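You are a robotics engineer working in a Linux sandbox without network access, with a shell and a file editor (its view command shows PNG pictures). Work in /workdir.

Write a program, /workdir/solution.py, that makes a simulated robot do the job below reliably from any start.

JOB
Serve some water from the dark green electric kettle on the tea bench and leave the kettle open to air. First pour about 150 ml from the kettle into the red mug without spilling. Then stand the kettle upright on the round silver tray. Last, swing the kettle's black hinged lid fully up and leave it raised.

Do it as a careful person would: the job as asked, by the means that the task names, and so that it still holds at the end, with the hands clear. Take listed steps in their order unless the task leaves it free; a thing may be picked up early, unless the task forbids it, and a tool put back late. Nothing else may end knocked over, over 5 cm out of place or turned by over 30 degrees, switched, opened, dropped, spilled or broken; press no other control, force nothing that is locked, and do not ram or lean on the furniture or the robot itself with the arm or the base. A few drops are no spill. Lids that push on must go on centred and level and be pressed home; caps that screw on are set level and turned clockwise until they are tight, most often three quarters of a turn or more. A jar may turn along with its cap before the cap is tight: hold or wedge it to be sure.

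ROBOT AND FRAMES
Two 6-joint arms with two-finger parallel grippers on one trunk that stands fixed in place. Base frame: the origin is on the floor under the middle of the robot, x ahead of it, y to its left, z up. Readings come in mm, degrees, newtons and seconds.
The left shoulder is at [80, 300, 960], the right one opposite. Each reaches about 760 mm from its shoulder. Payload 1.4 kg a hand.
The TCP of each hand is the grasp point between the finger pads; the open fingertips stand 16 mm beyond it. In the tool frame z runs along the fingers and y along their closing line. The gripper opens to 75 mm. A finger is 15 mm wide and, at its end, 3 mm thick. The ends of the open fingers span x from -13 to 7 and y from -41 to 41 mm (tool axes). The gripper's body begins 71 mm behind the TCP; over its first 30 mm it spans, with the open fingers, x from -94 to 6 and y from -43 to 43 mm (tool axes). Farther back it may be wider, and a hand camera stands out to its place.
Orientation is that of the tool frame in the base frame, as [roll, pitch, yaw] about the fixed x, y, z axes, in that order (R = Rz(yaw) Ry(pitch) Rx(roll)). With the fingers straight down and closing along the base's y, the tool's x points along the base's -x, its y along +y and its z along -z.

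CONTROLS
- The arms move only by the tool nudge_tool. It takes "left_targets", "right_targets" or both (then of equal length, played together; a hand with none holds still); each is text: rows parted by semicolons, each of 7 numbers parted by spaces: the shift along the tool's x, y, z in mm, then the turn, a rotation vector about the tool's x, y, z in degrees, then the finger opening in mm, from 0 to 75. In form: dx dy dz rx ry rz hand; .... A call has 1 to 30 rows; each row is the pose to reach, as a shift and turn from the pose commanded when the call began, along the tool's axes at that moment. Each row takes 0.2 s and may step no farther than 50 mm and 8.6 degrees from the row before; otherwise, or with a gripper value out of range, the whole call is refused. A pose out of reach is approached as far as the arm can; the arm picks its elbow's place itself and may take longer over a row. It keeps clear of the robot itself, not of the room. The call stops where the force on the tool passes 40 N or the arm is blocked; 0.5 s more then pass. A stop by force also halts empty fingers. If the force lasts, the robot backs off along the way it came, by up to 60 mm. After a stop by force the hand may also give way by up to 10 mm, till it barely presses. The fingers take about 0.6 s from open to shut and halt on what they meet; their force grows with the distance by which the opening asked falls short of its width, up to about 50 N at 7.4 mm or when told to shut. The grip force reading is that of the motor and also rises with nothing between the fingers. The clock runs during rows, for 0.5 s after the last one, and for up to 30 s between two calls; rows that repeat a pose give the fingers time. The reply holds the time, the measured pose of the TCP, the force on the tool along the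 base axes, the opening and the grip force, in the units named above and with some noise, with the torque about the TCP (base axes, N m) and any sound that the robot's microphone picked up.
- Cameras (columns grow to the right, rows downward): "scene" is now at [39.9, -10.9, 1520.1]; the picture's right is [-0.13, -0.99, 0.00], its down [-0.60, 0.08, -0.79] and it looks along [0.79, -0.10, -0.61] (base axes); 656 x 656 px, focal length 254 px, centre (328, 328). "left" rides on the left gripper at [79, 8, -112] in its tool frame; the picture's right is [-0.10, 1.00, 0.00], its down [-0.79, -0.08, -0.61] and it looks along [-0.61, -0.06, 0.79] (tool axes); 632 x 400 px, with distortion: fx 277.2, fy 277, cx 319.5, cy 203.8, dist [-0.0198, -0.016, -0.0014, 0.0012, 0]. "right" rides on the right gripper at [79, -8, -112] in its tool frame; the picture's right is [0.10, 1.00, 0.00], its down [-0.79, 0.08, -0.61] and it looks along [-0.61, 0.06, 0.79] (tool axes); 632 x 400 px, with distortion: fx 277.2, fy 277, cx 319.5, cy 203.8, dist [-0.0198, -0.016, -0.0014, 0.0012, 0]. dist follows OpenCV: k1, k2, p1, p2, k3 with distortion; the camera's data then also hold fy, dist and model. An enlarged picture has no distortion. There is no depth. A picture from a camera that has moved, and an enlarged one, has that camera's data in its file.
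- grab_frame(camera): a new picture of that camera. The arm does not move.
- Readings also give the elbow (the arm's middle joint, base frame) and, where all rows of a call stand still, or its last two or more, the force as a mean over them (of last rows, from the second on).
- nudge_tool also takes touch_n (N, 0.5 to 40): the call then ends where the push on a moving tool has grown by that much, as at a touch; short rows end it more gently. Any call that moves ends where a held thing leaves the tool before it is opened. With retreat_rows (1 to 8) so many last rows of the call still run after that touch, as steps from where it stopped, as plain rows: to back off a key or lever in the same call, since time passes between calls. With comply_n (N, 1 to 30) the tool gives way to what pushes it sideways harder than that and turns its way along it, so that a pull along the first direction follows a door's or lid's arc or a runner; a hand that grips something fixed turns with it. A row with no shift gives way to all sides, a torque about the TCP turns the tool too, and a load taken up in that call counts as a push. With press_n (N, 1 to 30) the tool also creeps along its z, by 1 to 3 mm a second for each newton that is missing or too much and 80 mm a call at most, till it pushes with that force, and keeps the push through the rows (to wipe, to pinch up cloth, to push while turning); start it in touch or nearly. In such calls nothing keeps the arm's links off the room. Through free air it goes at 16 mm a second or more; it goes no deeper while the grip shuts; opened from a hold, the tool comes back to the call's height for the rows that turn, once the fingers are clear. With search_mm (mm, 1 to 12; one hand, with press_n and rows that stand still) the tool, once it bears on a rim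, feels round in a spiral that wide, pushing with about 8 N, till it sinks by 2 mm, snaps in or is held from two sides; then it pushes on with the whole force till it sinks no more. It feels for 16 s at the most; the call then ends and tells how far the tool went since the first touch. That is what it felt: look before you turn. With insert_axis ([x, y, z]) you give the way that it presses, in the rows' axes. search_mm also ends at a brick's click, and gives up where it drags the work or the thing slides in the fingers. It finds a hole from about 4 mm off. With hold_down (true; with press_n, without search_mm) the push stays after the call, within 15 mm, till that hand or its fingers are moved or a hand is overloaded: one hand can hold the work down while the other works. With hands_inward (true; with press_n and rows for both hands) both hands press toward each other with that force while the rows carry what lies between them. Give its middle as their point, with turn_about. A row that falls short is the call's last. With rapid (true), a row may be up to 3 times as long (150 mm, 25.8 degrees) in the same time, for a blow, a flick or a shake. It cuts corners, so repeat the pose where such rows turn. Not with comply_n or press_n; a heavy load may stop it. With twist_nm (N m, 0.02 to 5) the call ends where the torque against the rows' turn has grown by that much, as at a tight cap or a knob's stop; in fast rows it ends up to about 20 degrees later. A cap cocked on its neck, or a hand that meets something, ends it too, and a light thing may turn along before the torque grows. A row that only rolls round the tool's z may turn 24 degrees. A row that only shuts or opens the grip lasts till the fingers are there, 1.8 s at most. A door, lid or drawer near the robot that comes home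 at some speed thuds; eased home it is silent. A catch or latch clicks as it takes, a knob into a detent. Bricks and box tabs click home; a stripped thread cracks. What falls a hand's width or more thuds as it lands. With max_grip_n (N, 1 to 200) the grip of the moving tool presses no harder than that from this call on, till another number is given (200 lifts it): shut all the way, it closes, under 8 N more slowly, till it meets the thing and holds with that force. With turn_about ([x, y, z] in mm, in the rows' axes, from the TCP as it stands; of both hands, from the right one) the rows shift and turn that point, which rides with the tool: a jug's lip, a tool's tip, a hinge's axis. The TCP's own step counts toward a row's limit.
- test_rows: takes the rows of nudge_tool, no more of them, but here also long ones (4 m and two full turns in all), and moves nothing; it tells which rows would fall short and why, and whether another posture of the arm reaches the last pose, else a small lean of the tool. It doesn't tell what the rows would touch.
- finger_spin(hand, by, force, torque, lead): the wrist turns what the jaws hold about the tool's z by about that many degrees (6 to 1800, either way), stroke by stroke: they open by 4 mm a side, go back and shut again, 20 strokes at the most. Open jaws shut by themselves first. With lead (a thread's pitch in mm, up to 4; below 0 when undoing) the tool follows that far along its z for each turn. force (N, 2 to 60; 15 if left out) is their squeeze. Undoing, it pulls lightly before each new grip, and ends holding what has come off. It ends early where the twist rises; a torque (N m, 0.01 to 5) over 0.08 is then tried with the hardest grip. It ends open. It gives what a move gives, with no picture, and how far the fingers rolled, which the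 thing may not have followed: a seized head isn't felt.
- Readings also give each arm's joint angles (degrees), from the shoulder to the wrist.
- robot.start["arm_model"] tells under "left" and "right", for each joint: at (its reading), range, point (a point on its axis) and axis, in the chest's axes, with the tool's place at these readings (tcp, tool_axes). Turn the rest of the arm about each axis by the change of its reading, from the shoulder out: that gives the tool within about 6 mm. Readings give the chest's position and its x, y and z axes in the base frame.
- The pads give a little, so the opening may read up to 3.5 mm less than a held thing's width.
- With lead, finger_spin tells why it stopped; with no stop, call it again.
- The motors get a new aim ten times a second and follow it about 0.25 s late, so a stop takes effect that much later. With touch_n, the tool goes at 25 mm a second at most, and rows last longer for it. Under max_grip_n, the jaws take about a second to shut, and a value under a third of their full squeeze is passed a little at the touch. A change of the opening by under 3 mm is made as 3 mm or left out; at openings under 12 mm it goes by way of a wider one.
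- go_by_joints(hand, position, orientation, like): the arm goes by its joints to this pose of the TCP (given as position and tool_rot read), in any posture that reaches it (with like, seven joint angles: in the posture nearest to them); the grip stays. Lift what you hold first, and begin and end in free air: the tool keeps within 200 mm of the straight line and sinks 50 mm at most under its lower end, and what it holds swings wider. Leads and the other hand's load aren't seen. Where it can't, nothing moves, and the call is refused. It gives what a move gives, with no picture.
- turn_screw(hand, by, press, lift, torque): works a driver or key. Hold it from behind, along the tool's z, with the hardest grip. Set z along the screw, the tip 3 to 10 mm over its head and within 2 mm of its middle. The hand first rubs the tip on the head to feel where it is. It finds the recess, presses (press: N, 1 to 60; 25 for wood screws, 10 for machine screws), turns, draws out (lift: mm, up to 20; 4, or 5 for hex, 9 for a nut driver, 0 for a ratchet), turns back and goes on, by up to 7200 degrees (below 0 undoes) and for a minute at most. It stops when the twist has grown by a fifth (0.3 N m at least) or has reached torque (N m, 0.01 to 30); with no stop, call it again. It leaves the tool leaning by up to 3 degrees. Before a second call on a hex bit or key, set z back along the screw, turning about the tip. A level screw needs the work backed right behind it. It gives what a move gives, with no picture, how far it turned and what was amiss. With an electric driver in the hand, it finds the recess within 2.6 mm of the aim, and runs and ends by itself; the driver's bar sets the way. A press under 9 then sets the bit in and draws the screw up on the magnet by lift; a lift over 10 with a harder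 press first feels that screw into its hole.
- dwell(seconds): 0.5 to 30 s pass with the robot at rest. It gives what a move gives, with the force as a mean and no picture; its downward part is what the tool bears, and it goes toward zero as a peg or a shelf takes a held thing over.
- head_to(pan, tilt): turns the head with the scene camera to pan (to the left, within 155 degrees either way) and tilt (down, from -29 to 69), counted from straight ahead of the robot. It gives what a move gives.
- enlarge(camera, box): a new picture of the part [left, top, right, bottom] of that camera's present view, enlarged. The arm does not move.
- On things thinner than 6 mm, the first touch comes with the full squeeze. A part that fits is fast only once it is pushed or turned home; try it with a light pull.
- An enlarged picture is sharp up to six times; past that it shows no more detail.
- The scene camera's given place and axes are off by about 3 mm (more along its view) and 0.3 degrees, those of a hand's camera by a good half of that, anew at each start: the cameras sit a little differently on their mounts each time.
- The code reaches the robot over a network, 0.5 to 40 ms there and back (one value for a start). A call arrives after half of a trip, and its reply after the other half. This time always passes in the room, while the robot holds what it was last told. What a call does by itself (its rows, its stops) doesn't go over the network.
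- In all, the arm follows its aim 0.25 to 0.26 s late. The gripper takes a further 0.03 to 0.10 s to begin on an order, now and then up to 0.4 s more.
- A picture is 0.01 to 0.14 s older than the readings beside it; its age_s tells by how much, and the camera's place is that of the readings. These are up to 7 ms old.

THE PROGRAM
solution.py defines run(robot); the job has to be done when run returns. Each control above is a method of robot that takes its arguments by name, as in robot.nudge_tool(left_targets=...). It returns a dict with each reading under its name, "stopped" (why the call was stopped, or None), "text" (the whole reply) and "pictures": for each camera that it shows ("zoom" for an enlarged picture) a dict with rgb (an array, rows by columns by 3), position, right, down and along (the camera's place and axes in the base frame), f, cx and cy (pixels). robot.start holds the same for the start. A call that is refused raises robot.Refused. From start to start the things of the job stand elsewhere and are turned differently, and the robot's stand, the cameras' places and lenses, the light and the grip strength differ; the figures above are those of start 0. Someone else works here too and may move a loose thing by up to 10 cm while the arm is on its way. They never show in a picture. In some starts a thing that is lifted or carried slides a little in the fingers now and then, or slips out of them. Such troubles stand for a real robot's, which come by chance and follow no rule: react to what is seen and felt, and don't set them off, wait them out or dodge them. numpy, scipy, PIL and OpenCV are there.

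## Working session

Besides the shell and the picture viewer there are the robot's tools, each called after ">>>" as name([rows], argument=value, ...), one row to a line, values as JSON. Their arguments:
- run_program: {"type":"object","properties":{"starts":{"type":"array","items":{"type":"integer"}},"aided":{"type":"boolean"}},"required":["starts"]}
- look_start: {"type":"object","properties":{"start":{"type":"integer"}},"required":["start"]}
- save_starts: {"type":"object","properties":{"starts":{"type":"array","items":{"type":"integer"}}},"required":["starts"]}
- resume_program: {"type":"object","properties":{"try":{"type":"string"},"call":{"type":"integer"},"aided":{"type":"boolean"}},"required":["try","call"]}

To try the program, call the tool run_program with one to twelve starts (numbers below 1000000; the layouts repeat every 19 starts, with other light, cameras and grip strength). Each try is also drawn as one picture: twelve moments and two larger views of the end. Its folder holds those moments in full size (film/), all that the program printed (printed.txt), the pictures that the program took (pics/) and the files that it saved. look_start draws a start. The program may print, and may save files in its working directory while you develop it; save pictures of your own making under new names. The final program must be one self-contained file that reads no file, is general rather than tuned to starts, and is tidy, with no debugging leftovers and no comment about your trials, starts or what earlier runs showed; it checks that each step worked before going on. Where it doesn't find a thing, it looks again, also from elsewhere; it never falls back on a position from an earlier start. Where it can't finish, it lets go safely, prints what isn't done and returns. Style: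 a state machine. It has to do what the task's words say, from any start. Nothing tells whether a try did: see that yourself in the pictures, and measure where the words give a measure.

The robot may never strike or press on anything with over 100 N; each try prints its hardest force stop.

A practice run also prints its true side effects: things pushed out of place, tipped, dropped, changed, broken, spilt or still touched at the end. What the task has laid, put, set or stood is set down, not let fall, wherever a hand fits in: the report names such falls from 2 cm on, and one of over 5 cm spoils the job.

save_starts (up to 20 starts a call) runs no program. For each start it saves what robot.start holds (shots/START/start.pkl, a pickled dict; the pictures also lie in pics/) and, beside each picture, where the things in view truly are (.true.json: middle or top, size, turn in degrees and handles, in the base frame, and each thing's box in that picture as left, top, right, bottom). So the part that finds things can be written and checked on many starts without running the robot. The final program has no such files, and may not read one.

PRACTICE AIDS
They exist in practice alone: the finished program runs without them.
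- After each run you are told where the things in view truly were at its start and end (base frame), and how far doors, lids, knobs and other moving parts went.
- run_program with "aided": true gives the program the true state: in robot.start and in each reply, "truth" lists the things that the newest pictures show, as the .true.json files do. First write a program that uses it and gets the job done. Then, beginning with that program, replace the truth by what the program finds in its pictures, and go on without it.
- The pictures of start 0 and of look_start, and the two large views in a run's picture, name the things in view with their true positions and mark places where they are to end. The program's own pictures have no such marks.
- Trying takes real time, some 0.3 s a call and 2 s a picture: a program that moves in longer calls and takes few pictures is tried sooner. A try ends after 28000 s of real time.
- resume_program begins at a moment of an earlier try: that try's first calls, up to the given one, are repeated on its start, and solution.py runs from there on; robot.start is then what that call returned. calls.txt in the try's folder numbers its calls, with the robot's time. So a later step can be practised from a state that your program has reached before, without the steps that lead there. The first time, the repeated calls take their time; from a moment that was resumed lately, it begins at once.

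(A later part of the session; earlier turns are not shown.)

```bash
cd /workdir; cat src/g_job.py
```

```text
# ---------------------------------------------------------------- the job

SERVING, ML_PER_DEGREE = 150.0, 21.0
OPENING = 52.0


class Job:
    """A state machine. Each state does one step, checks it, and returns the next state."""

    def __init__(self, robot):
        self.robot = robot
        self.left, self.right = self.arms = Arm(robot, "left"), Arm(robot, "right")
        self.head, self.layout = Head(robot, self.arms), Layout()
        self.engaged = {}           # the arms whose fingers are at the kettle, and how deep
        self.held = None            # the kettle's pose in the right tool's frame, while it is carried
        self.tipping = None         # the kettle's tilt, while its spout is over the mug
        self.wrist = CARRY_WRIST
        self.water = 0.0            # ml seen in the mug
        self.poured = self.lid_touched = self.unlatched = False
        self.troubles = self.rounds = self.swings = 0

    def run(self):
        state = self.prepare
        while state:
            try:
                state = state()
            except (Trouble, self.robot.Refused) as trouble:
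                print("Trouble in %s: %s" % (state.__name__, trouble))
                self.troubles += 1
                state = self.recover if self.troubles < 9 else self.give_up if self.troubles < 12 else None
        print("\n".join("Not done: " + step for step in self.steps_left()) or "Done: about %.0f ml poured." % self.water)

    def steps_left(self):
        layout = self.layout
        steps = {"pouring the water into the mug": self.water > SERVING - 20,
                 "standing the kettle on the tray": self.held is None and layout.kettle is not None and layout.on_tray(),
                 "raising the lid": layout.lid > LID_OPEN - 8}
        return [step for step, done in steps.items() if not done]

    # ------------------------------------------------------------ states

    def prepare(self):
        for arm in self.arms:
            arm.follow(list(np.linspace(arm.goal, arm.rest, 30)[1:]), Arm.FREE)
        return self.survey

    def survey(self):
        """Finds the things anew, with the hands clear, and chooses the next step by what it sees."""
        layout = self.layout
        kettle = mug = tray = None
        for pan, tilt in ((0, 45), (22, 40), (-22, 40), (0, 58)):
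            self.robot.head_to(pan=pan, tilt=tilt)
            self.head.wide()
            kettle = self.find_kettle() if kettle is None else kettle
            mug = self.find_mug() if mug is None else mug
            tray = self.find_tray() if tray is None else tray
            if kettle is not None and mug is not None and tray is not None:
                break
        else:
            raise Trouble("the kettle, the mug and the tray are not all to be seen")
        layout.kettle, layout.mug, layout.tray = kettle, mug, tray
        layout.edge = layout.edge or front_edge(self.head.whole, [kettle[:3, 3], mug, tray])
        self.rounds += 1
        if self.rounds > 16 or self.troubles > 6:
            return None
        self.unlatched = self.unlatched or layout.lid > 10
        if self.poured and layout.on_tray():
            if layout.lid > LID_OPEN - (4 if self.swings < 3 else 8):
                return None
            if layout.opening(self.arms, kettle, self.unlatched) >= 0:
                return self.swing if self.unlatched else self.unlatch
        return self.take if layout.can_take(self.right.links, kettle) else self.turn

    def turn(self):
        """Slides the kettle round on the bench so that the right hand can take it."""
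        arm, grip, path = self.layout.turning(self.arms)
        self.grasp(arm, grip)
        self.slide(arm, grip, path)
        self.let_go(arm)
        self.park(arm)
        return self.survey

    def take(self):
        right, layout = self.right, self.layout
        self.grasp(right, CARRY_GRIP, SINK)
        self.slide(right, CARRY_GRIP, layout.slide_to(carried(right.links, np.zeros(3), layout.lifting_spot(right.links))))
        self.held = inv(CARRY_GRIP)
        if self.poured:
            return self.place
        self.haul(self.before_mug(), 1)
        return self.carry

    def carry(self):
        """Brings the kettle, tilted but not yet pouring, above the place from which it pours."""
        right = self.right
        self.mug_moved()
        right.trace(self.layout.route(right.links, right.target, self.before_mug()), Arm.LOADED, self.load())
        right.settle(5)
        return self.aim

    def aim(self):
        """Sets the left camera where it sees into the mug, and lines it up by the mug."""
        left, right, layout = self.left, self.right, self.layout
        tools = [right.target] + [self.tipped(layout.mug, tilt) for tilt in (FIRST_TILT, 75, 100)]
        joints = [right.joints_for(T) for T in tools]
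        others, aims = (np.vstack([right.links.balls(q, right.width) for q in way])
                        for way in (joints, [right.lead(q, self.load()) for q in joints]))
        viewpoint = layout.viewpoint(left, [T @ self.held for T in tools[1:]], np.vstack([others, self.kettle_balls()]), aims)
        left.travel(viewpoint, layout.clearance(right.balls(), self.kettle_balls()), 0.0)
        left.settle()
        if self.mug_moved():
            self.park(left)
            return self.carry
        mug, mouth = shift(*layout.mug), shift(z=MUG_HEIGHT)
        view = left.look(right.balls())
        reds = sorted(patches(view, RED, BENCH + 45, 1500, 14000), key=lambda place: np.linalg.norm(place - layout.mug))
        view = left.look(right.balls(), (reds + [layout.mug])[0], 130)
        seen = self.mug_in(view, [shift(*place[:2], BENCH) for place in reds[:1]] + around(mug, 30))
        left.correct(seen @ mouth, mug @ mouth, 10.0)
        left.follow([viewpoint], Arm.GENTLE)
        return self.pour

    def pour(self):
        """Tilts in steps that cannot overfill the mug, keeping the spout over it, till the mug holds the serving."""
        left, right, layout = self.left, self.right, self.layout
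        mug, in_hand, place = shift(*layout.mug), self.held, layout.mug
        self.tipping = FIRST_TILT
        right.line(self.tipped(place, self.tipping), Arm.LOADED)
        right.settle(3)
        for _ in range(120):
            mouth = apply(mug, MUG_HEIGHT * UP)
            view = left.look(right.balls(), (mouth + apply(right.pose @ in_hand, [-20, 0, 160])) / 2, 160)
            mug = self.mug_in(view, around(mug, 25))
            kettle = best_fit(view, kettle_model, around(right.pose @ in_hand, 25), spread(10, 3, SPOUT))
            if kettle is None:
                raise Trouble("the kettle is not seen over the mug")
            in_hand = inv(right.pose) @ kettle
            view.balls = np.vstack([view.balls, placed(kettle, KETTLE_BALLS[2:4])])
            least, most = water_in(view, mug)
            self.water = max(self.water, least)
            if self.water > SERVING - 6 or self.tipping >= LAST_TILT:
                break
            wanted = apply(right.target @ self.held, SPOUT) - place - MUG_HEIGHT * UP
            miss = wanted - (apply(kettle, SPOUT) - apply(mug, MUG_HEIGHT * UP))
            place = place + 0.8 * miss
            step = max(min(8, 60 - self.tipping), np.clip(0.75 * (SERVING - most) / ML_PER_DEGREE, 0.3, 2))
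            self.tip(place, self.tipping + step * (np.linalg.norm(miss) < 9))
            if self.tipping > 60:
                right.read(self.robot.dwell(seconds=2.5))
        self.poured = True
        self.tip(place, FIRST_TILT)
        self.tipping = None
        self.park(left)
        return self.place

    def place(self):
        right, layout = self.right, self.layout
        self.tray_moved()
        self.haul(shift(z=LIFT) @ layout.landing(self.arms, self.held) @ inv(self.held), -1)
        if self.tray_moved():
            return self.place
        self.set_down(layout.landing(self.arms, self.held))
        self.park(right)
        return self.survey

    def unlatch(self):
        """Tugs at the knob, harder each time, while the right hand holds the kettle down, till the lid comes free."""
        left, right, K = self.left, self.right, self.layout.kettle
        _, hold, knob = self.layout.unlatching(self.arms, K)
        self.reach(left, knob, lookout=LOOKOUT)
        self.grasp(right, hold, HOLD_SINK)
        self.shut(left)
        left.centre, right.centre = apply(inv(knob), KNOB), np.array([0, 0, -12 - HOLD_SINK])
        self.lid_touched, pull = True, 0.0
        for most in range(12, 33, 4):
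            pulls = np.r_[np.linspace(pull, most, 11)[1:], [most] * 6, np.linspace(most, 2.2, 11)[1:]]
            nudge(self.robot, {arm: [arm.aim(arm.goal, tug(K, pull)[i]) for pull in pulls] for i, arm in enumerate(self.arms)})
            pull = pulls[-1]
            self.unlatched = left.pose[2, 3] > left.target[2, 3] + 12 or self.lid_in_hand(0.0) >= LID_AJAR
            if self.unlatched:
                break
        left.line(shift(z=8 * self.unlatched) @ left.target, Arm.CREEP)
        self.release()
        if not self.unlatched:
            raise Trouble("the lid does not come free")
        return self.survey

    def swing(self):
        """Leads the unlatched lid by its knob round the hinge, up to its stop."""
        left, layout = self.left, self.layout
        layout.lid = layout.lid if layout.lid > 10 else LID_AJAR
        knob = layout.lifting(left.links, layout.kettle, np.linspace(layout.lid, LID_OPEN + 6, 3))[1]
        self.reach(left, lid_pose(layout.lid) @ knob, lookout=LOOKOUT)
        self.shut(left)
        K = left.target @ inv(lid_pose(layout.lid) @ knob)
        self.swings += 1
        for angle in (15.0, 45.0, 70.0, LID_OPEN + 0.5 * self.swings):
            if angle <= layout.lid:
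                continue
            left.trace([K @ lid_pose(a) @ knob for a in np.linspace(layout.lid, angle, 12)], Arm.GENTLE)
            layout.lid = min(angle, LID_OPEN) if angle > 15 else self.lid_in_hand(angle) > 5 and angle
            if not layout.lid:
                self.unlatched = False
                raise Trouble("the lid does not rise")
            K = shift(*0.8 * (left.pose - left.target)[:3, 3] * (angle > 15)) @ K      # give way to the hinge
        self.let_go(left, 46.0)
        self.park(left)
        return self.survey

    def recover(self):
        """Goes on with the kettle if it is still in the hand; else clears the hands and looks again."""
        self.poured = self.poured or self.water > SERVING - 20
        if self.held is None or self.right.width < 12:
            self.held = self.tipping = None
            self.release()
            return self.survey
        if self.tipping is not None:
            self.tip_back()
        self.park(self.left)
        return self.place if self.poured or self.troubles > 4 else self.carry

    def give_up(self):
        """Stands the kettle where it last stood, and lets go."""
        if self.held is not None and self.right.width >= 12:
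            self.set_down(self.layout.kettle)
        self.held = None
        self.release()

    # ------------------------------------------------------------ looking

    def find_kettle(self):
        for place in patches(self.head.whole, GREEN, BENCH + 85, 3000, 60000)[:3]:
            view = self.head.close(place + 40 * UP, 240)
            kettle = kettle_near(view, place, (0.0, LID_OPEN) if self.lid_touched else (0.0,))
            if kettle is None:
                continue
            if self.lid_touched:
                self.layout.lid = lid_angle(view, kettle)
            if self.layout.kettle is None:
                self.head.rise += BENCH - kettle[2, 3]
                self.head.whole.frame[2, 3] += BENCH - kettle[2, 3]
                kettle[2, 3] = BENCH
            return standing(kettle[:3, 3], bearing(kettle[:, 0]))

    def find_mug(self):
        for place in patches(self.head.whole, RED, BENCH + 45, 1500, 14000)[:4]:
            view = self.head.close(place, 130, self.kettle_balls())
            mug = best_fit(view, mug_model, around(shift(*place[:2], BENCH), 15), spread([20, 20, 6], [0.3, 0.3, 0.01]))
            if mug is not None:
                return np.r_[mug[:2, 3], BENCH]

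    def find_tray(self):
        for place in round_places(self.head.whole):
            view = self.head.close(place, 170, self.kettle_balls())
            tray = best_fit(view, tray_model, [shift(*place[:2], BENCH)], spread([12, 12, 1], [0.3, 0.3, 0.01]))
            if tray is not None:
                return np.r_[tray[:2, 3], BENCH]

    def mug_moved(self):
        self.head.wide()
        before, now = self.layout.mug, self.find_mug()
        if now is not None and np.linalg.norm(now - before) > 12:
            self.layout.mug = now
        return self.layout.mug is not before

    def tray_moved(self):
        self.head.wide()
        before, now = self.layout.tray, self.find_tray()
        if now is not None and np.linalg.norm(now - before) > 8:
            self.layout.tray = now
        return self.layout.tray is not before

    def mug_in(self, view, guesses):
        mug = best_fit(view, mug_model, guesses, spread(20, [2, 2, 0.01], MUG_HEIGHT * UP))
        if mug is None:
            raise Trouble("the left camera does not see the mug")
        return mug

    def lid_in_hand(self, expected):
        """The angle of the slightly open lid, seen from the hand at its knob."""
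        view = self.left.look(self.right.balls())
        kettle = best_fit(view, partial(kettle_model, lid=expected), around(self.layout.kettle, 8), spread(8, 2, KNOB))
        if kettle is None:
            raise Trouble("the left camera does not see the kettle")
        return lid_angle(view, kettle, 30)

    def kettle_balls(self):
        if self.held is not None:
            return placed(self.right.pose @ self.held, KETTLE_BALLS)
        return NOTHING if self.layout.kettle is None else self.layout.kettle_balls()

    def check_load(self):
        """Sees that the kettle hangs in the hand, and how."""
        believed = self.right.pose @ self.held
        view = self.head.close(apply(believed, 110 * UP), 200)
        kettle = best_fit(view, partial(kettle_model, lid=self.layout.lid), around(believed, 15), spread(10, 4, BAR), 0.72)
        if self.right.width < 12:
            raise Trouble("the kettle is not in the hand")
        if kettle is not None:
            self.held = inv(self.right.pose) @ kettle
        self.right.centre = apply(self.held, MASS_CENTRE)

    # ------------------------------------------------------------ handling

    def other(self, arm):
        return self.right if arm is self.left else self.left

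    def load(self):
        return np.r_[(WEIGHT - self.water / 100) * UP, 0, 0, 0]

    def spout(self):
        """Where the spout is, in the frame of a kettle held just as planned."""
        return apply(CARRY_GRIP @ self.held, SPOUT)

    def tipped(self, mug, tilt):
        return pouring(self.right.links, self.spout(), mug, tilt, self.wrist) @ CARRY_GRIP

    def before_mug(self):
        self.wrist = self.layout.pouring_wrist(self.right.links, self.spout())
        return self.tipped(self.layout.mug, FIRST_TILT)

    def tip(self, mug, tilt):
        tilts = np.linspace(self.tipping, tilt, int(abs(tilt - self.tipping) / 2) + 2)[1:]
        self.right.trace([self.tipped(mug, t) for t in tilts], Arm.CREEP if tilt >= self.tipping else Arm.LOADED, self.load())
        self.tipping = tilt

    def tip_back(self):
        self.tip(self.layout.mug, FIRST_TILT)
        self.tipping = None

    def line_up(self, arm, grip, scatter):
        """Sets the arm's idea of its pose right by how its camera sees the kettle, and tells by how much."""
        K, model = self.layout.kettle, partial(kettle_model, lid=self.layout.lid)
        arm.settle()
        seen = best_fit(arm.look(self.other(arm).balls()), model, around(K, scatter), spread(scatter, 1 + scatter / 8, BAR))
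        miss = math.inf if seen is None else gap(K @ grip, seen @ grip)[0]
        if miss > 25 + 1.4 * scatter:
            raise Trouble("the kettle is not where it was")
        arm.correct(seen @ grip, K @ grip)
        return miss

    def reach(self, arm, grip, sink=0.0, lookout=None):
        """Brings the open fingers to the grip on the kettle, lining the hand up by its camera on the way."""
        layout, T = self.layout, self.layout.kettle @ grip
        far, near = backed(T, FAR, sink), backed(T, NEAR, sink)
        clearance = layout.clearance(layout.kettle_balls(), self.other(arm).balls())
        arm.travel(arm.joints_for(far if lookout is None else T @ lookout), clearance, OPENING)
        self.line_up(arm, grip, 15)
        arm.trace(between(arm.target, far) + between(far, near), Arm.GENTLE)
        for _ in range(3):
            if self.line_up(arm, grip, 5) < 9:
                break
            arm.line(near, Arm.GENTLE)
        self.engaged[arm] = sink
        arm.line(backed(T, 0, sink), Arm.GENTLE)
        arm.settle()

    def shut(self, arm):
        arm.fingers(0.0)
        if not 14 < arm.width < 32:
            raise Trouble("the %s hand holds %.0f mm" % (arm.side, arm.width))
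        arm.relax()

    def grasp(self, arm, grip, sink=0.0):
        """Takes the kettle by its handle."""
        self.reach(arm, grip, sink)
        if sink:
            arm.fingers(31.0)
            arm.line(self.layout.kettle @ grip, Arm.GENTLE)
            arm.settle(3, 1)
        self.shut(arm)

    def slide(self, arm, grip, path):
        """Slides the kettle over the bench, bearing a part of its weight."""
        arm.centre = apply(inv(grip), MASS_CENTRE)
        share = min(0.75, EASY_SAG / max(sag(arm.links, arm.joints_for(K @ grip), inv(grip)) for K in path))
        arm.trace([K @ grip for K in path], Arm.GENTLE, share * self.load())
        self.layout.kettle = standing(np.r_[(arm.pose @ inv(grip))[:2, 3], BENCH], bearing((arm.pose @ inv(grip))[:, 0]))

    def haul(self, goal, order):
        """Carries the kettle toward the goal, to the first (order 1) or last (-1) place where it is easy to bear, and looks at it."""
        right, load = self.right, self.load()
        way = [right.joints_for(T) for T in self.layout.route(right.links, right.target, goal)]
        rest = min(range(len(way))[::order], key=lambda i: max(EASY_SAG, sag(right.links, way[i], self.held, load[2])))
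        right.follow(way[:rest + 1], Arm.LOADED, load)
        right.settle(5)
        self.check_load()

    def set_down(self, K):
        right, T = self.right, K @ inv(self.held)
        right.trace(self.layout.route(right.links, right.target, shift(z=LIFT) @ T) + between(shift(z=LIFT) @ T, T), Arm.GENTLE, NO_LOAD)
        self.layout.kettle, self.held = standing(K[:3, 3], bearing(K[:, 0])), None
        self.let_go(right)

    def let_go(self, arm, opening=36.0):
        if arm.grip < arm.width:
            arm.relax()
        arm.fingers(max(arm.grip, opening))
        T, sink = arm.target, self.engaged.pop(arm)
        arm.trace([backed(T, distance, sink) for distance in np.linspace(0, FAR, 10)], Arm.GENTLE)

    def park(self, arm):
        arm.travel(arm.rest, self.layout.clearance(self.kettle_balls(), self.other(arm).balls()), arm.grip)

    def release(self):
        """Takes both hands off the kettle and out of the way."""
        for arm in self.arms:
            if arm in self.engaged:
                self.let_go(arm)
        if self.layout.kettle is not None:
            for arm in self.arms:
                self.park(arm)


def run(robot):
    Job(robot).run()
```

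```bash
cd /workdir; cat src/a_math.py src/c_vision.py
```

```text
import itertools
import math
from functools import partial

import cv2
import numpy as np
from scipy.optimize import least_squares
from scipy.spatial.distance import cdist
from scipy.spatial.transform import Rotation

# ---------------------------------------------------------------- geometry (mm, degrees, newtons)

UP = np.array([0.0, 0.0, 1.0])
NOTHING = np.zeros((0, 4))


def rot(axis, degrees):
    x, y, z = np.asarray(axis, float) / np.linalg.norm(axis)
    cross = np.array([[0, -z, y], [z, 0, -x], [-y, x, 0]])
    angle = math.radians(degrees)
    return np.eye(3) + math.sin(angle) * cross + (1 - math.cos(angle)) * cross @ cross


def rotvec(R):
    return np.degrees(Rotation.from_matrix(R).as_rotvec())


def pose(R, p):
    T = np.eye(4)
    T[:3, :3], T[:3, 3] = R, p
    return T


def shift(x=0.0, y=0.0, z=0.0):
    return pose(np.eye(3), [x, y, z])


def inv(T):
    return pose(T[:3, :3].T, -T[:3, :3].T @ T[:3, 3])


def apply(T, points):
    return np.asarray(points, float) @ T[:3, :3].T + T[:3, 3]


def heading(degrees):
    return np.array([math.cos(math.radians(degrees)), math.sin(math.radians(degrees)), 0.0])


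def bearing(v):
    return math.degrees(math.atan2(v[1], v[0]))


def wrap(degrees):
    return (degrees + 180.0) % 360.0 - 180.0


def standing(p, yaw):
    return pose(rot(UP, yaw), p)


def lean(T):
    return math.degrees(math.acos(min(1.0, max(-1.0, T[2, 2]))))


def blend(A, B, s):
    turn = Rotation.from_matrix(A[:3, :3].T @ B[:3, :3]).as_rotvec()
    return pose(A[:3, :3] @ Rotation.from_rotvec(turn * s).as_matrix(), A[:3, 3] * (1 - s) + B[:3, 3] * s)


def gap(A, B):
    cosine = (np.trace(A[:3, :3].T @ B[:3, :3]) - 1) / 2
    return np.linalg.norm(A[:3, 3] - B[:3, 3]), math.degrees(math.acos(min(1.0, max(-1.0, cosine))))


def between(A, B, step=15.0, turn=4.0):
    """Poses from just after A up to B."""
    far, angle = gap(A, B)
    n = max(1, math.ceil(far / step), math.ceil(angle / turn))
    return [blend(A, B, (i + 1) / n) for i in range(n)]


def placed(T, balls):
    """Balls, as rows of centre and radius, moved by T."""
    return np.column_stack([apply(T, balls[:, :3]), balls[:, 3]])


def room(A, B):
    """The least gap between two sets of balls."""
    return (cdist(A[:, :3], B[:, :3]) - A[:, 3:] - B[:, 3]).min()


def sight_gaps(eye, points, balls):
    """The gap that each point's line of sight leaves to the nearest ball."""
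    sight, centres = points - eye, balls[:, :3] - eye
    s = np.clip(sight @ centres.T / (sight ** 2).sum(1, keepdims=True), 0, 1)
    return (np.linalg.norm(s[..., None] * sight[:, None] - centres, axis=2) - balls[:, 3]).min(1, initial=np.inf)


def hand_axes(yaw, pitch):
    """Tool axes with the fingers along the heading yaw, pitched down, and closing horizontally."""
    return rot(UP, yaw) @ rot([0, 1, 0], pitch + 90)


class Linkage:
    """One arm's kinematics. Joints: bearing, shoulder, elbow, wrist pitch, wrist yaw, roll."""

    ROOT, UPPER, FORE, BEND, LINK, HAND, OFFSET = 20.0, 264.0, 252.3, 13.76, 74.0, 166.3, 44.0
    LOW = np.array([-148.0, -88, 2, -88, -88, -118])
    HIGH = np.array([148.0, 118, 175, 88, 88, 118])
    STIFFNESS = np.array([80.0, 80, 80, 10, 10, 10])      # N m per radian
    FINGER = np.array([[0.0, 1, 10, 9], [-4, 4, -5, 13], [-9, 8, -23, 18], [-14, 12, -43, 24], [-55, 0, -52, 32]])
    PALM = np.array([[-15.0, 40, -74, 26], [-15, -40, -74, 26], [-18, 0, -82, 38], [-62, 0, -85, 48],
                     [-44, 0, -130, 42], [-44, 0, -172, 42], [-85, 0, -166, 42]])
    CAMERA = np.array([[42.0, 0, -110, 22], [74, 0, -118, 24], [97, 0, -127, 19]])

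    def __init__(self, side):
        self.sign = 1.0 if side == "left" else -1.0
        self.base = np.array([60.0, 300.0 * self.sign, 960.0])

    def from_reading(self, a):
        return np.array([-self.sign * a[0], a[1], a[3], a[4], self.sign * (a[5] - 90), -self.sign * a[6]])

    def chain(self, q):
        """A point on each joint's axis, each axis, and the tool's pose."""
        out, left = heading(q[0]), heading(q[0] + 90)

        def along(a):
            return out * math.sin(math.radians(a)) + UP * math.cos(math.radians(a))

        shoulder = self.base + self.ROOT * out
        elbow = shoulder + self.UPPER * along(q[1])
        fore = elbow + self.FORE * along(q[1] + q[2] - self.BEND)
        link, under = along(q[1] + q[2] + q[3]), along(q[1] + q[2] + q[3] + 90)
        wrist = fore + self.LINK * link
        c, s = math.cos(math.radians(q[4])), math.sin(math.radians(q[4]))
        z, side = c * link + s * left, c * left - s * link
        c, s = math.cos(math.radians(q[5])), math.sin(math.radians(q[5]))
        x, y = c * under + s * side, c * side - s * under
        tool = pose(np.column_stack([x, y, z]), wrist + self.HAND * z + self.OFFSET * x)
        return np.array([self.base, shoulder, elbow, fore, wrist, wrist]), np.array([UP, left, left, left, -under, z]), tool

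    def tool(self, q):
        return self.chain(q)[2]

    def solve(self, T):
        """The joints for a tool pose, or None where it is too far."""
        x, z = T[:3, 0], T[:3, 2]
        w = T[:3, 3] - self.HAND * z - self.OFFSET * x - self.base
        out, left = heading(bearing(w)), heading(bearing(w) + 90)
        sine = max(-1.0, min(1.0, z @ left))
        a = math.atan2(z @ out, z[2])
        if a < -math.pi / 2:
            a += 2 * math.pi
        link, under = out * math.sin(a) + UP * math.cos(a), out * math.cos(a) - UP * math.sin(a)
        side = math.sqrt(1 - sine * sine) * left - sine * link
        r, h = w @ out - self.ROOT - self.LINK * math.sin(a), w[2] - self.LINK * math.cos(a)
        c = (r * r + h * h - self.UPPER ** 2 - self.FORE ** 2) / (2 * self.UPPER * self.FORE)
        if abs(c) > 1:
            return None
        e = math.acos(c)
        shoulder = math.degrees(math.atan2(r, h) - math.atan2(self.FORE * math.sin(e), self.UPPER + self.FORE * c))
        elbow = math.degrees(e) + self.BEND
        return np.array([bearing(w), shoulder, elbow, math.degrees(a) - shoulder - elbow,
                         math.degrees(math.asin(sine)), math.degrees(math.atan2(x @ side, x @ under))])

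    def margin(self, q):
        """Degrees left to the nearest joint limit or to the stretched elbow."""
        if q is None:
            return -99.0
        return float(min((q - self.LOW).min(), (self.HIGH - q).min(), q[2] - self.BEND - 12))

    def offset(self, q, force, point, couple=(0, 0, 0)):
        """How far beyond q the soft joints must be aimed for the tool to exert a force at a point of its own, and a couple."""
        origins, axes, tool = self.chain(q)
        torque = ((np.cross(apply(tool, point) - origins, force) / 1000 + couple) * axes).sum(1)
        return np.degrees(torque / self.STIFFNESS)

    def balls(self, q, opening):
        """The arm as balls; the camera's come last."""
        origins, _, tool = self.chain(q)
        finger = self.FINGER + [0, opening / 2, 0, 0]
        s = np.linspace(0, 1, 6)[:, None]
        links = np.vstack([origins[1] + s[3:] * (origins[2] - origins[1]), origins[2] + s[1:] * (origins[3] - origins[2])])
        return np.vstack([np.column_stack([links, np.full(len(links), 42.0)]),
                          placed(tool, np.vstack([finger, finger * [1, -1, 1, 1], self.PALM, self.CAMERA]))])

    def arc(self, A, B):
        """Poses from A to B that swing about the arm's root and so keep the wrist's attitude."""
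        a, b = (standing(self.base, self.solve(T)[0]) for T in (A, B))
        return [blend(a, b, s) @ blend(inv(a) @ A, inv(b) @ B, s) for s in np.linspace(0, 1, len(between(A, B)) + 1)[1:]]

# ---------------------------------------------------------------- fitting outlines to pictures

GREEN, RED, EDGE = range(3)     # what marks an outline: green inside it, red inside it, or any contrast


def unit(v):
    return v / (np.linalg.norm(v, axis=-1, keepdims=True) + 1e-9)


def ring(radius, z, start=0.0, end=360.0):
    a = np.radians(np.linspace(start, end, int(abs(end - start) / 4) + 2))
    return np.column_stack([radius * np.cos(a), radius * np.sin(a), np.full(len(a), float(z))])


def traced(corners, step=4.0):
    """Evenly spaced points along a chain of corners."""
    corners = np.asarray(corners, float)
    way = np.concatenate([[0.0], np.cumsum(np.linalg.norm(np.diff(corners, axis=0), axis=1))])
    n = max(2, round(way[-1] / step))
    return np.column_stack([np.interp((np.arange(n) + 0.5) * way[-1] / n, way, c) for c in corners.T])


def outline(eye, corners, cue, inside=None, radius=0.0, step=4.0):
    """Rows of point, outward direction across the line of sight, and cue. With no inside, both flanks of a tube."""
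    points = traced(corners, step)
    across = unit(np.cross(points - eye, np.gradient(points, axis=0)))
    if inside is None:
        points, across = np.vstack([points, points]), np.vstack([across, -across])
    else:
        across *= np.sign(((points - inside) * across).sum(1, keepdims=True))
    return np.column_stack([points + radius * across, across, np.full(len(points), cue)])


def flanks(eye, profile, cue):
    """The two sides of a turned body with this profile of (radius, z)."""
    r, z = traced(profile).T
    cosine = (r - np.gradient(r, z) * (z - eye[2])) / math.hypot(eye[0], eye[1])
    if np.abs(cosine).max() > 0.97:
        return np.zeros((0, 7))
    angles = [math.atan2(eye[1], eye[0]) + side * np.arccos(cosine) for side in (1, -1)]
    return np.vstack([outline(eye, np.column_stack([r * np.cos(a), r * np.sin(a), z]), cue, UP * z.mean()) for a in angles])


def rounded(eye, centre, radii):
    """The outline of an ellipsoid."""
    sight = unit((eye - centre) / radii)
    u = unit(np.cross(sight, [0.1, 0.2, 1.0]))
    circle = ring(1, 0)
    return outline(eye, centre + radii * (circle[:, :1] * u + circle[:, 1:2] * np.cross(sight, u)), EDGE, centre, step=2.5)


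def unhidden(eye, rows, solid):
    """The rows whose line of sight passes through no part of the solid."""
    points = rows[:, :3] + 1.5 * rows[:, 3:6]
    path = points[:, None] + unit(eye - points)[:, None] * np.r_[4:40:4, 40:220:9][:, None]
    return rows[~solid(path).any(1)]


def spread(shifts, turns, about=(0, 0, 0)):
    """The covariance of a pose that is unsure by these shifts along, and turns about, its own axes through a point."""
    twists = np.eye(6)
    twists[3:, :3] = np.cross(about, np.eye(3)) * math.pi / 180
    twists *= np.r_[np.broadcast_to(shifts, 3), np.broadcast_to(turns, 3)][:, None]
    return twists.T @ twists


class View:
    """A picture, its camera, and the balls (centre and radius) of what may stand in front."""

    def __init__(self, picture, balls):
        axes = np.column_stack([picture["right"], picture["down"], picture["along"]])
        self.frame = pose(Rotation.from_matrix(axes).as_matrix(), picture["position"])
        self.f, self.centre = picture["f"], np.array([picture["cx"], picture["cy"]])
        self.size = np.array(picture["rgb"].shape[1::-1])
        self.balls = balls
        self.logs = np.log(cv2.GaussianBlur(np.asarray(picture["rgb"], np.float32), (0, 0), 0.8) + 8)
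        hue = self.logs[..., 1] - self.logs[..., 0]
        hue -= np.median(np.append(hue[np.abs(hue + 0.08) < 0.2], -0.08))
        self.cues = np.dstack([np.clip((hue - 0.12) / 0.24, 0, 1), np.clip((-hue - 0.12) / 0.6, 0, 1), self.logs.mean(2)])

    def project(self, points):
        local = apply(inv(self.frame), points)
        return self.centre + self.f * local[..., :2] / np.maximum(local[..., 2:], 1.0)

    def on_level(self, pixels, z):
        """Where the pixels' rays meet the height z."""
        pixels = (np.asarray(pixels, float) - self.centre) / self.f
        rays = np.concatenate([pixels, np.ones_like(pixels[..., :1])], -1) @ self.frame[:3, :3].T
        return self.frame[:3, 3] + rays * (z - self.frame[2, 3]) / rays[..., 2:]

    def sample(self, image, points):
        uv = self.project(points).astype(np.float32)
        return cv2.remap(image, uv[..., 0], uv[..., 1], cv2.INTER_LINEAR, borderMode=cv2.BORDER_REPLICATE)

    def shows(self, points):
        uv = self.project(points)
        return (sight_gaps(self.frame[:3, 3], points, self.balls) > 0) & ((uv > 3) & (uv < self.size - 4)).all(1)

    def edges(self, model, T, offsets):
        """The model's visible outline at the pose T, and how strongly an edge peaks at each offset across it."""
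        rows = model(apply(inv(T), self.frame[:3, 3]))
        rows = rows[self.shows(apply(T, rows[:, :3]))]
        if len(rows) == 0:
            return rows, np.zeros((0, len(offsets)))
        points, across = apply(T, rows[:, :3]), rows[:, 3:6] @ T[:3, :3].T
        along = unit(np.cross(across, points - self.frame[:3, 3]))
        lines = points[:, None] + across[:, None] * offsets[:, None]
        half = max(0.7, offsets[1] - offsets[0]) * across[:, None]
        step = sum(self.sample(self.cues, lines + a * along[:, None] - half) - self.sample(self.cues, lines + a * along[:, None] + half)
                   for a in (-1.2, 0, 1.2)) / 3
        contrast = np.abs(step[..., EDGE]) + 0.4 * np.abs(step[..., GREEN]) + 0.4 * np.abs(step[..., RED])
        cue = rows[:, 6:] if offsets[-1] > 10 else EDGE       # colour finds an outline from afar, contrast places it best
        strength = np.where(cue == GREEN, step[..., GREEN], np.where(cue == RED, step[..., RED], contrast))
        strength = cv2.GaussianBlur(np.maximum(strength, 0), (5, 1), 1.0)
        peak = (strength > np.roll(strength, 1, 1)) & (strength >= np.roll(strength, -1, 1))
        peak[:, [0, -1]] = False
        peaks = peak * strength ** 2 / (strength ** 2 + 0.15 ** 2)
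        return rows, peaks / np.maximum(1.0, peaks.sum(1, keepdims=True) / max(1.5, offsets[-1] / 8))


def evidence(view, model, T, width=1.5):
    """How many more of the model's visible points lie on edges than would by chance."""
    offsets = np.linspace(-2.5 * width, 2.5 * width, 17)
    rows, peaks = view.edges(model, T, offsets)
    return (peaks @ np.exp(-0.5 * (offsets / width) ** 2)).sum() - 0.25 * len(rows)


def fit(view, model, guess, unsure, reaches=(25.0, 10.0, 6.0, 3.0, 3.0)):
    """The pose near the guess that lays the model's outline on the view's edges: its evidence, the share found, and the pose."""
    prior = np.linalg.inv(unsure)
    random = np.random.default_rng(1)
    twist, T, share = np.zeros(6), guess, 0.0
    for reach in reaches:
        offsets = np.linspace(-reach, reach, 65 if reach > 5 else 25)
        rows, peaks = view.edges(model, T, offsets)
        if len(rows) < 20:
            return -math.inf, 0.0, guess
        J = np.column_stack([rows[:, 3:6], np.cross(rows[:, :3], rows[:, 3:6]) * math.pi / 180])
        JJ = (J[:, :, None] * J[:, None, :]).reshape(-1, 36)
        scatter = np.linalg.inv(prior + JJ.mean(0).reshape(6, 6) * (1.5 / reach) ** 2)
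        steps = random.multivariate_normal(np.zeros(6), scatter, 80 if reach > 5 else 8, check_valid="ignore")
        steps[0] = 0
        for width in np.maximum(reach / np.array([5.0, 9.0, 16.0]), 0.6):
            kernel = np.exp(-0.5 * ((offsets[:, None] - offsets) / width) ** 2)
            masses, moments = peaks @ kernel, (peaks * offsets) @ kernel
            for _ in range(4):
                at = np.arange(len(rows)), np.clip(np.rint((steps @ J.T + reach) / (offsets[1] - offsets[0])), 0, len(offsets) - 1).astype(int)
                mass = masses[at]
                trust = 0.5 / width ** 2 / (mass + 0.2)
                normal = ((trust * mass) @ JJ).reshape(-1, 6, 6) + prior
                steps = np.linalg.solve(normal, ((trust * moments[at]) @ J - prior @ twist)[..., None])[..., 0]
        best = np.argmax(np.log(mass + 0.2).sum(1) - ((twist + steps) @ prior * (twist + steps)).sum(1))
        twist, share = twist + steps[best], (mass[best] > 0.15).sum() / max(len(rows), 80)
        T = T @ pose(Rotation.from_rotvec(steps[best, 3:], degrees=True).as_matrix(), steps[best, :3])
    return evidence(view, model, T, 0.9), share, T


def best_of(fits, least):
    """The pose of the best fit, or None where too small a share of its outline is found."""
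    _, share, T = max(fits, key=lambda result: result[0])
    return T if share > least else None


def best_fit(view, model, guesses, unsure, least=0.62):
    return best_of([fit(view, model, guess, unsure) for guess in guesses], least)


def around(T, distance):
    """The pose, and the same shifted to six sides."""
    return [T] + [shift(*distance * (heading(a) + 0.5 * (-1) ** (a // 60) * UP)) @ T for a in range(0, 360, 60)]
```

```bash
cd /workdir; cat src/d_things.py src/e_arm.py
```

```text
# ---------------------------------------------------------------- the things

BENCH = 920.0       # height of the bench top

# The kettle's frame stands on the middle of its foot, with x toward the handle.
BODY = np.array([[77.7, 16.6], [69.5, 105], [59.6, 195.6]])
HANDLE = np.array([[x, 0, z] for x, z in [(64, 180.5), (99.5, 180.5), (110, 177), (118.5, 168.5), (122.5, 157.5), (127, 67.5),
                                          (123, 58), (115, 50), (105.5, 45.5), (78, 45.5)]])
BAR, BAR_SLANT = np.array([124.0, 0, 126]), -2.8
SPOUT = np.array([-81.0, 0, 196])
LIP = [r * heading(a) + 196.5 * UP for r, a in [(60.5, 140), (63.3, 156), (73.5, 168), (79.5, 174), (81, 180),
                                                (79.5, 186), (73.5, 192), (63.3, 204), (60.5, 220)]]
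GAUGE = np.array([r * heading(a) + z * UP for r, a, z in [(76.8, -111.5, 35), (65.8, -111.5, 145.5), (65.8, -92.7, 145.5),
                                                          (76.8, -92.7, 35), (76.8, -111.5, 35)]])
SWITCH = np.array([[100, -10, 26.3], [123, -10, 26.3], [123, 10, 26.3], [100, 10, 26.3]]) @ rot(UP, -59).T
LID = np.vstack([ring(56.8, 200.5, -135.5, 135.5), [56.8 * heading(-135.5) + 200.5 * UP]])
KNOB, KNOB_RADII = np.array([-14.5, 0, 223]), np.array([11.5, 11.5, 6.7])
HINGE, LID_AJAR, LID_OPEN = np.array([59.3, 0, 199]), 3.0, 82.0
KETTLE_BALLS = np.array([[0, 0, 45, 86], [0, 0, 110, 76], [0, 0, 170, 68], [-14, 0, 218, 18], [-68, 0, 186, 20],
                         [112, 0, 56, 24], [124, 0, 95, 22], [124, 0, 132, 22], [108, 0, 170, 24], [57, -96, 26, 20.0]])

MUG_RADIUS, MUG_BORE, MUG_HEIGHT, MUG_DEPTH = 39.4, 35.6, 97.5, 92.0
MUG_BALLS = np.array([[0, 0, 62, 54], [0, 0, 28, 48]] + [[*point, 30] for point in ring(54, 50)[::8]])     # its handle may be anywhere
ML_PER_MM = 3.9
TRAY_RADIUS, TRAY_FLOOR, TRAY_HEIGHT = 115.5, 68.5, 19.0
TRAY_BALLS = np.array([[*point, 20] for point in ring(TRAY_RADIUS - 14, TRAY_HEIGHT - 20)[::6]])


def lid_pose(angle):
    return shift(*HINGE) @ pose(rot([0, 1, 0], angle), np.zeros(3)) @ shift(*-HINGE)


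def in_body(points):
    z = points[..., 2]
    top = np.where(points[..., 0] > -42, 199, 192)
    return (np.hypot(points[..., 0], points[..., 1]) < np.interp(z, BODY[:, 1], BODY[:, 0]) - 1.5) & (z > 0) & (z < top)


def in_kettle(points, lid):
    x, y, z = np.moveaxis(points, -1, 0)
    across, up = x - 102 + 0.05 * (z - 113), np.abs(z - 113) - 44.5
    handle = np.hypot(np.hypot(np.maximum(across, 0), np.maximum(up, 0)) + np.minimum(np.maximum(across, up), 0) - 23, y) < 11
    local = apply(inv(lid_pose(lid)), points)
    cover = (np.hypot(local[..., 0], local[..., 1]) < 58) & (local[..., 0] > -42) & (np.abs(local[..., 2] - 199) < 4.5)
    return in_body(points) | (handle & (x > 60)) | cover | ((((local - KNOB) / KNOB_RADII) ** 2).sum(-1) < 1)


def green_parts(eye, span=135):
    return np.vstack([flanks(eye, BODY, GREEN), outline(eye, ring(*BODY[0]), GREEN, 1e4 * UP),
                      outline(eye, ring(*BODY[2], -span, span), GREEN, -1e4 * UP)])


def lid_parts(eye, lid):
    T = lid_pose(lid)
    eye = apply(inv(T), eye)
    rows = np.vstack([outline(eye, LID, EDGE, 200 * UP, 3), rounded(eye, KNOB, KNOB_RADII)])
    return np.column_stack([apply(T, rows[:, :3]), rows[:, 3:6] @ T[:3, :3].T, rows[:, 6]])


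def body_model(eye):
    return unhidden(eye, green_parts(eye, 180), in_body)


def lid_model(eye, lid):
    return unhidden(eye, lid_parts(eye, lid), lambda points: in_kettle(points, lid))


def kettle_model(eye, lid=0.0):
    rows = np.vstack([green_parts(eye), lid_parts(eye, lid), outline(eye, HANDLE, EDGE, radius=11),
                      outline(eye, GAUGE, EDGE, GAUGE[:4].mean(0)), outline(eye, SWITCH, EDGE, SWITCH.mean(0), 2),
                      outline(eye, LIP, EDGE, 197 * UP, step=3)])
    return unhidden(eye, rows, lambda points: in_kettle(points, lid))


def mug_model(eye):
    near, top = bearing(eye), MUG_HEIGHT * UP
    bore = outline(eye, ring(MUG_BORE, MUG_HEIGHT), RED, top, step=2.5) * [1, 1, 1, -1, -1, -1, 1]
    return np.vstack([bore, flanks(eye, [[38.2, 8], [38.8, MUG_HEIGHT]], RED),
                      outline(eye, ring(MUG_RADIUS, MUG_HEIGHT, near + 95, near + 265), RED, top, step=2.5),
                      outline(eye, ring(38.2, 4, near - 80, near + 80), RED, top)])


def tray_model(eye):
    return np.vstack([outline(eye, ring(TRAY_RADIUS, TRAY_HEIGHT), EDGE, TRAY_HEIGHT * UP),
                      outline(eye, ring(TRAY_FLOOR, 4), EDGE, 4 * UP, step=8)])


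def patches(view, cue, height, least, most):
    """The places at this height of the picture's green or red patches that cover so many square mm and lie within reach."""
    count, _, stats, middles = cv2.connectedComponentsWithStats((view.cues[..., cue] > 0.6).astype(np.uint8))
    found = []
    for i in range(1, count):
        place = view.on_level(middles[i], height)
        depth = apply(inv(view.frame), place)[2]
        area = stats[i, cv2.CC_STAT_AREA] * (depth / view.f) ** 2
        if depth > 0 and least < area < most and 200 < place[0] < 850 and abs(place[1]) < 650:
            found.append((area, place))
    return [place for _, place in sorted(found, key=lambda item: -item[0])]


def from_above(view, z):
    """The picture's log brightness as a map at the height z, 2 mm a cell, and the cells' places."""
    places = np.stack(np.meshgrid(np.arange(150.0, 900, 2), np.arange(-640.0, 640, 2), [z], indexing="ij"), -1)[:, :, 0]
    return view.sample(view.cues, places)[..., EDGE], places


def round_places(view):
    """The likeliest places of a bright disc of the tray's size."""
    light, places = from_above(view, BENCH + TRAY_HEIGHT)
    light = cv2.GaussianBlur(light, (0, 0), 1.2)
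    pad = int(TRAY_RADIUS / 2) + 6
    light = np.pad(light, pad, mode="edge")
    score = np.zeros(places.shape[:2], np.float32)
    for direction in ring(1, 0)[::2, :2]:
        inner, outer = (np.roll(light, -np.rint(direction * r / 2).astype(int), (0, 1))[pad:-pad, pad:-pad]
                        for r in (TRAY_RADIUS - 5, TRAY_RADIUS + 6))
        score += np.clip(inner - outer, -0.3, 0.3)
    found = []
    for _ in range(3):
        i, j = np.unravel_index(score.argmax(), score.shape)
        found.append(places[i, j])
        score[max(i - 20, 0):i + 20, max(j - 20, 0):j + 20] = -np.inf
    return found


def front_edge(view, things):
    """The bench's front edge, the first long straight line in front of the things: its inward normal and its offset."""
    best, sides = None, np.arange(-450.0, 450, 6)
    for angle in np.arange(-16, 16.1, 0.5):
        normal, along = heading(angle), heading(angle + 90)
        offsets = np.arange(min(p @ normal for p in things) - 30, 150, -2)
        if len(offsets) < 10:
            continue
        light = view.sample(view.cues, offsets[:, None, None] * normal + sides[:, None] * along + BENCH * UP)[..., EDGE]
        steps = np.abs(np.median(light[2:] - light[:-2], axis=1))
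        if best is None or (steps ** 2).sum() > best[0]:
            best = (steps ** 2).sum(), normal, offsets[1 + np.argmax(steps > min(0.12, 0.5 * steps.max()))]
    return best and best[1:]


def wall_colours(view, mug):
    """Depths below the mug's rim, and at each the blueness of the inner wall where the view shows it."""
    eye = apply(inv(mug), view.frame[:3, 3])
    depths = np.arange(4.0, MUG_DEPTH - 1)
    wall = ring(MUG_BORE, MUG_HEIGHT, bearing(eye) + 120, bearing(eye) + 240) - depths[:, None, None] * UP
    mouth = wall + (eye - wall) * ((MUG_HEIGHT - wall[..., 2:]) / (eye[2] - wall[..., 2:]))
    wall = apply(mug, wall)
    seen = (np.hypot(mouth[..., 0], mouth[..., 1]) < MUG_BORE - 1.8) & view.shows(wall.reshape(-1, 3)).reshape(wall.shape[:2])
    logs = view.sample(view.logs, wall)
    rows = np.flatnonzero(seen.sum(1) >= 6)
    return depths[rows], np.array([np.median((logs[i, :, 2] - logs[i, :, 0])[seen[i]]) for i in rows])


def water_in(view, mug):
    """The least and the most water, in ml, that the view into the mug allows."""
    depths, blue = wall_colours(view, mug)
    if len(depths) < 20:
        return 0.0, math.inf
    steps = np.array([blue[i + 1:i + 4].mean() - blue[max(0, i - 4):i - 1].mean() for i in range(12, len(blue) - 2)])
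    if steps.max() < 0.05:
        return 0.0, (MUG_DEPTH - depths[-4]) * ML_PER_MM
    i = 12 + steps.argmax()
    rises = np.maximum(np.diff(blue[i - 3:i + 3]), 0)
    water = (MUG_DEPTH - (depths[i - 3:i + 2] + 0.5) @ rises / rises.sum()) * ML_PER_MM
    return water, water


def kettle_near(view, place, lids):
    """The pose of a standing kettle near the place."""
    body = best_fit(view, body_model, around(shift(*place[:2], BENCH), 30), spread([25, 25, 6], [0.3, 0.3, 0.01]), 0.5)
    if body is None:
        return None
    fits, poses = [], np.array([standing(body[:3, 3], yaw) for yaw in range(0, 360, 5)])
    for model in (partial(kettle_model, lid=lid) for lid in lids):
        scores = np.array([evidence(view, model, T, 2.5) for T in poses])
        tops = np.flatnonzero((scores >= np.roll(scores, 1)) & (scores >= np.roll(scores, -1)))
        fits += [fit(view, model, T, spread([8, 8, 6], [0.5, 0.5, 4]), (12.0, 6.0, 3.0)) for T in poses[tops[np.argsort(-scores[tops])[:4]]]]
    return best_of(fits, 0.6)


def lid_angle(view, kettle, most=LID_OPEN + 2):
    return max(range(int(most) + 1), key=lambda lid: evidence(view, partial(lid_model, lid=lid), kettle))

# ---------------------------------------------------------------- arms and cameras

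NO_LOAD = np.zeros(6)


class Trouble(Exception):
    """A step did not go as planned."""


def enlarged(robot, camera, whole, point=None, radius=0.0):
    """A new undistorted picture of all that the view shows, or of a ball in it."""
    box = np.r_[0, 0, whole.size]
    if point is not None:
        middle, half = whole.project(point), radius * whole.f / max(50.0, apply(inv(whole.frame), point)[2])
        box = np.clip(np.r_[middle - half, middle + half], 0, np.tile(whole.size, 2))
        if min(box[2:] - box[:2]) < 16:
            raise Trouble("the %s camera does not face the work" % camera)
    return robot.enlarge(camera=camera, box=[int(v) for v in box])["pictures"]["zoom"]


def nudge(robot, plans, **options):
    """Plays each arm's rows of commanded poses."""
    reply = robot.nudge_tool(**{arm.side + "_targets": arm.targets(rows) for arm, rows in plans.items()}, **options)
    stop = reply["stopped"] or next((str(reply[key]) for key in reply if "out of reach" in key), None)
    for arm, rows in plans.items():
        arm.read(reply)
        arm.command = rows[-1]
        if stop:
            arm.command, arm.goal, arm.trim, arm.load = arm.reading, arm.joints, np.zeros(6), NO_LOAD
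    if stop:
        raise Trouble(stop)


class Arm:
    """One soft arm. It aims past its goal by what its load, its friction and its misread joints take away."""

    FREE, GENTLE, LOADED, CREEP = (42.0, 7.5), (14.0, 4.0), (18.0, 3.0), (5.0, 1.5)     # mm and degrees a row

    def __init__(self, robot, side):
        self.robot, self.side, self.links = robot, side, Linkage(side)
        self.bias, self.trim = np.zeros(6), np.zeros(6)
        self.load, self.centre = NO_LOAD, np.zeros(3)           # force and couple exerted, and the point of the force
        self.grip = 75.0
        self.read(robot.start)
        self.command, self.goal = self.reading, self.joints
        self.lens = View(robot.start["pictures"][side], NOTHING)
        self.mount = inv(self.reading) @ self.lens.frame
        self.rest = np.array([50 * self.links.sign, -55, 135, 20, 0, 0])

    def read(self, reply):
        key = self.side + "_"
        self.reading = pose(Rotation.from_euler("xyz", reply[key + "tool_rot"], degrees=True).as_matrix(), reply[key + "position"])
        self.angles = self.links.from_reading(reply[key + "joint angles"])
        self.width = reply[key + "grip_width"]

    @property
    def joints(self):
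        return self.angles - self.bias

    @property
    def pose(self):
        return self.links.tool(self.joints)

    @property
    def target(self):
        return self.links.tool(self.goal)

    def balls(self):
        return self.links.balls(self.joints, self.width)

    def look(self, others, point=None, radius=0.0):
        self.lens.frame = self.pose @ self.mount
        view = View(enlarged(self.robot, self.side, self.lens, point, radius),
                    np.vstack([self.balls()[:-len(Linkage.CAMERA)], others]))
        view.frame = self.pose @ inv(self.reading) @ view.frame
        return view

    def correct(self, seen, true, turn=1.0):
        """Takes note that what its camera saw at one pose truly has another; the seen turn is unsure by so many degrees."""
        joints, thing = self.joints, inv(self.pose) @ seen

        def misfit(change):
            D = inv(true) @ self.links.tool(joints + change) @ thing
            return np.r_[D[:3, 3] / 0.3, rotvec(D[:3, :3]) / turn, change / [1.5, 1.5, 1.5, 3, 3, 3]]

        change = least_squares(misfit, np.zeros(6)).x
        self.bias, self.goal = self.bias - change, self.goal + change

    def joints_for(self, T):
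        q = self.links.solve(T)
        if self.links.margin(q) < 0:
            raise Trouble("a pose is out of the %s arm's reach" % self.side)
        return q

    def lead(self, q, load):
        """The joints to ask for so that the arm gets to q under the load."""
        return np.clip(q + self.bias + self.trim + self.links.offset(q, load[:3], self.centre, load[3:]), Linkage.LOW, Linkage.HIGH)

    def aim(self, q, load):
        return self.links.tool(self.lead(q, load))

    def targets(self, rows):
        steps = [inv(self.command) @ T for T in rows]
        return "; ".join(" ".join("%.3f" % v for v in (*D[:3, 3], *rotvec(D[:3, :3]), self.grip)) for D in steps)

    def follow(self, path, pace, load=None):
        """Runs through the joint path at the pace, easing in and out. A load is taken up before the path, or given up after it."""
        load = self.load if load is None else load
        ramp = np.linspace(self.load, load, 5)[1:] if (load != self.load).any() else []
        if load[2] > self.load[2]:
            stages = [(self.goal, part) for part in ramp] + [(q, load) for q in path]
        else:
            stages = [(q, self.load) for q in path] + [(path[-1], part) for part in ramp]
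        commands = [self.command] + [self.aim(*stage) for stage in stages]
        steps = [max(far / pace[0], angle / pace[1], 1e-6) for far, angle in map(gap, commands[:-1], commands[1:])]
        marks = np.concatenate([[0.0], np.cumsum(steps)])
        calls = math.ceil(marks[-1] * max(np.divide(pace, self.FREE)) / 27)     # rather go faster than halt on the way
        for call in range(calls):
            length = marks[-1] / calls
            n = min(30, math.ceil(length) + (3 if length > 1.5 else 0))
            speed = np.minimum(np.minimum(np.arange(1, n + 1), np.arange(n, 0, -1)), 4.0)
            rows = []
            for at in length * (call + np.cumsum(speed) / speed.sum()):
                i = min(max(int(np.searchsorted(marks, at)), 1), len(steps))
                rows.append(blend(commands[i - 1], commands[i], min(1.0, (at - marks[i - 1]) / steps[i - 1])))
            nudge(self.robot, {self: rows})
        self.goal, self.load = path[-1], load

    def trace(self, poses, pace, load=None):
        self.follow([self.joints_for(T) for T in poses], pace, load)

    def line(self, T, pace, load=None):
        self.trace(between(self.target, T, 10.0, 2.0), pace, load)

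    def settle(self, within=2.0, tries=3):
        """Trims the aim till the joints agree with the goal."""
        for _ in range(tries):
            far, angle = gap(self.pose, self.target)
            if far < within and angle < within / 2:
                return
            self.trim += 0.7 * np.clip(self.goal - self.joints, -4, 4)
            self.follow([self.goal], self.GENTLE)

    def relax(self):
        """Stops pushing: the place where the tool has got to becomes the goal."""
        self.trim = np.zeros(6)
        self.follow([self.joints], self.GENTLE, NO_LOAD)

    def fingers(self, opening):
        self.grip = opening
        nudge(self.robot, {self: [self.command] * 4})

    def travel(self, goal, clearance, opening):
        """Goes to the joints by a way that keeps clear; clearance tells the gap that a set of balls leaves."""
        start = self.goal

        def gap_at(q):
            return clearance(self.links.balls(q, max(opening, self.width)))

        def leg(a, b):
            return list(np.linspace(a, b, int(np.abs(b - a).max() / 2.5) + 2)[1:])

        ends = [(q, gap_at(q) - 3) for q in (start, goal)]

        def free(a, b):
            return all(gap_at(q) > min(35, *(there + 0.5 * np.abs(q - end).max() for end, there in ends)) for q in leg(a, b))

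        def stops():
            if free(start, goal):
                return []
            random = np.random.default_rng(2)
            vias = start + random.uniform(size=(400, 1)) * (goal - start) + random.normal(0, 25, (400, 6)) * random.uniform(0.2, 1.4, (400, 1))
            first, last = [], []
            for via in sorted(vias, key=lambda q: np.linalg.norm(q - start) + np.linalg.norm(q - goal)):
                if self.links.margin(via) < 8 or gap_at(via) < 35:
                    continue
                out, home = free(start, via), free(via, goal)
                if out and home:
                    return [via]
                for pair in [[via, q] for q in last if out] + [[q, via] for q in first if home]:
                    if free(*pair):
                        return pair
                first, last = first + [via] * out, last + [via] * home
            raise Trouble("the %s arm finds no free way" % self.side)

        corners = [start, *stops(), goal]
        self.grip, self.trim = opening, np.zeros(6)
        for a, b in zip(corners, corners[1:]):
            self.follow(leg(a, b), self.FREE)


class Head:
    """The scene camera, with its height set right by things that stand on the bench."""

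    def __init__(self, robot, arms):
        self.robot, self.arms, self.rise, self.whole = robot, arms, 0.0, None

    def view(self, picture, others=NOTHING):
        view = View(picture, np.vstack([arm.balls() for arm in self.arms] + [others]))
        view.frame[2, 3] += self.rise
        return view

    def wide(self):
        self.whole = self.view(self.robot.grab_frame(camera="scene")["pictures"]["scene"])
        return self.whole

    def close(self, point, radius, others=NOTHING):
        return self.view(enlarged(self.robot, "scene", self.whole, point, radius), others)
```

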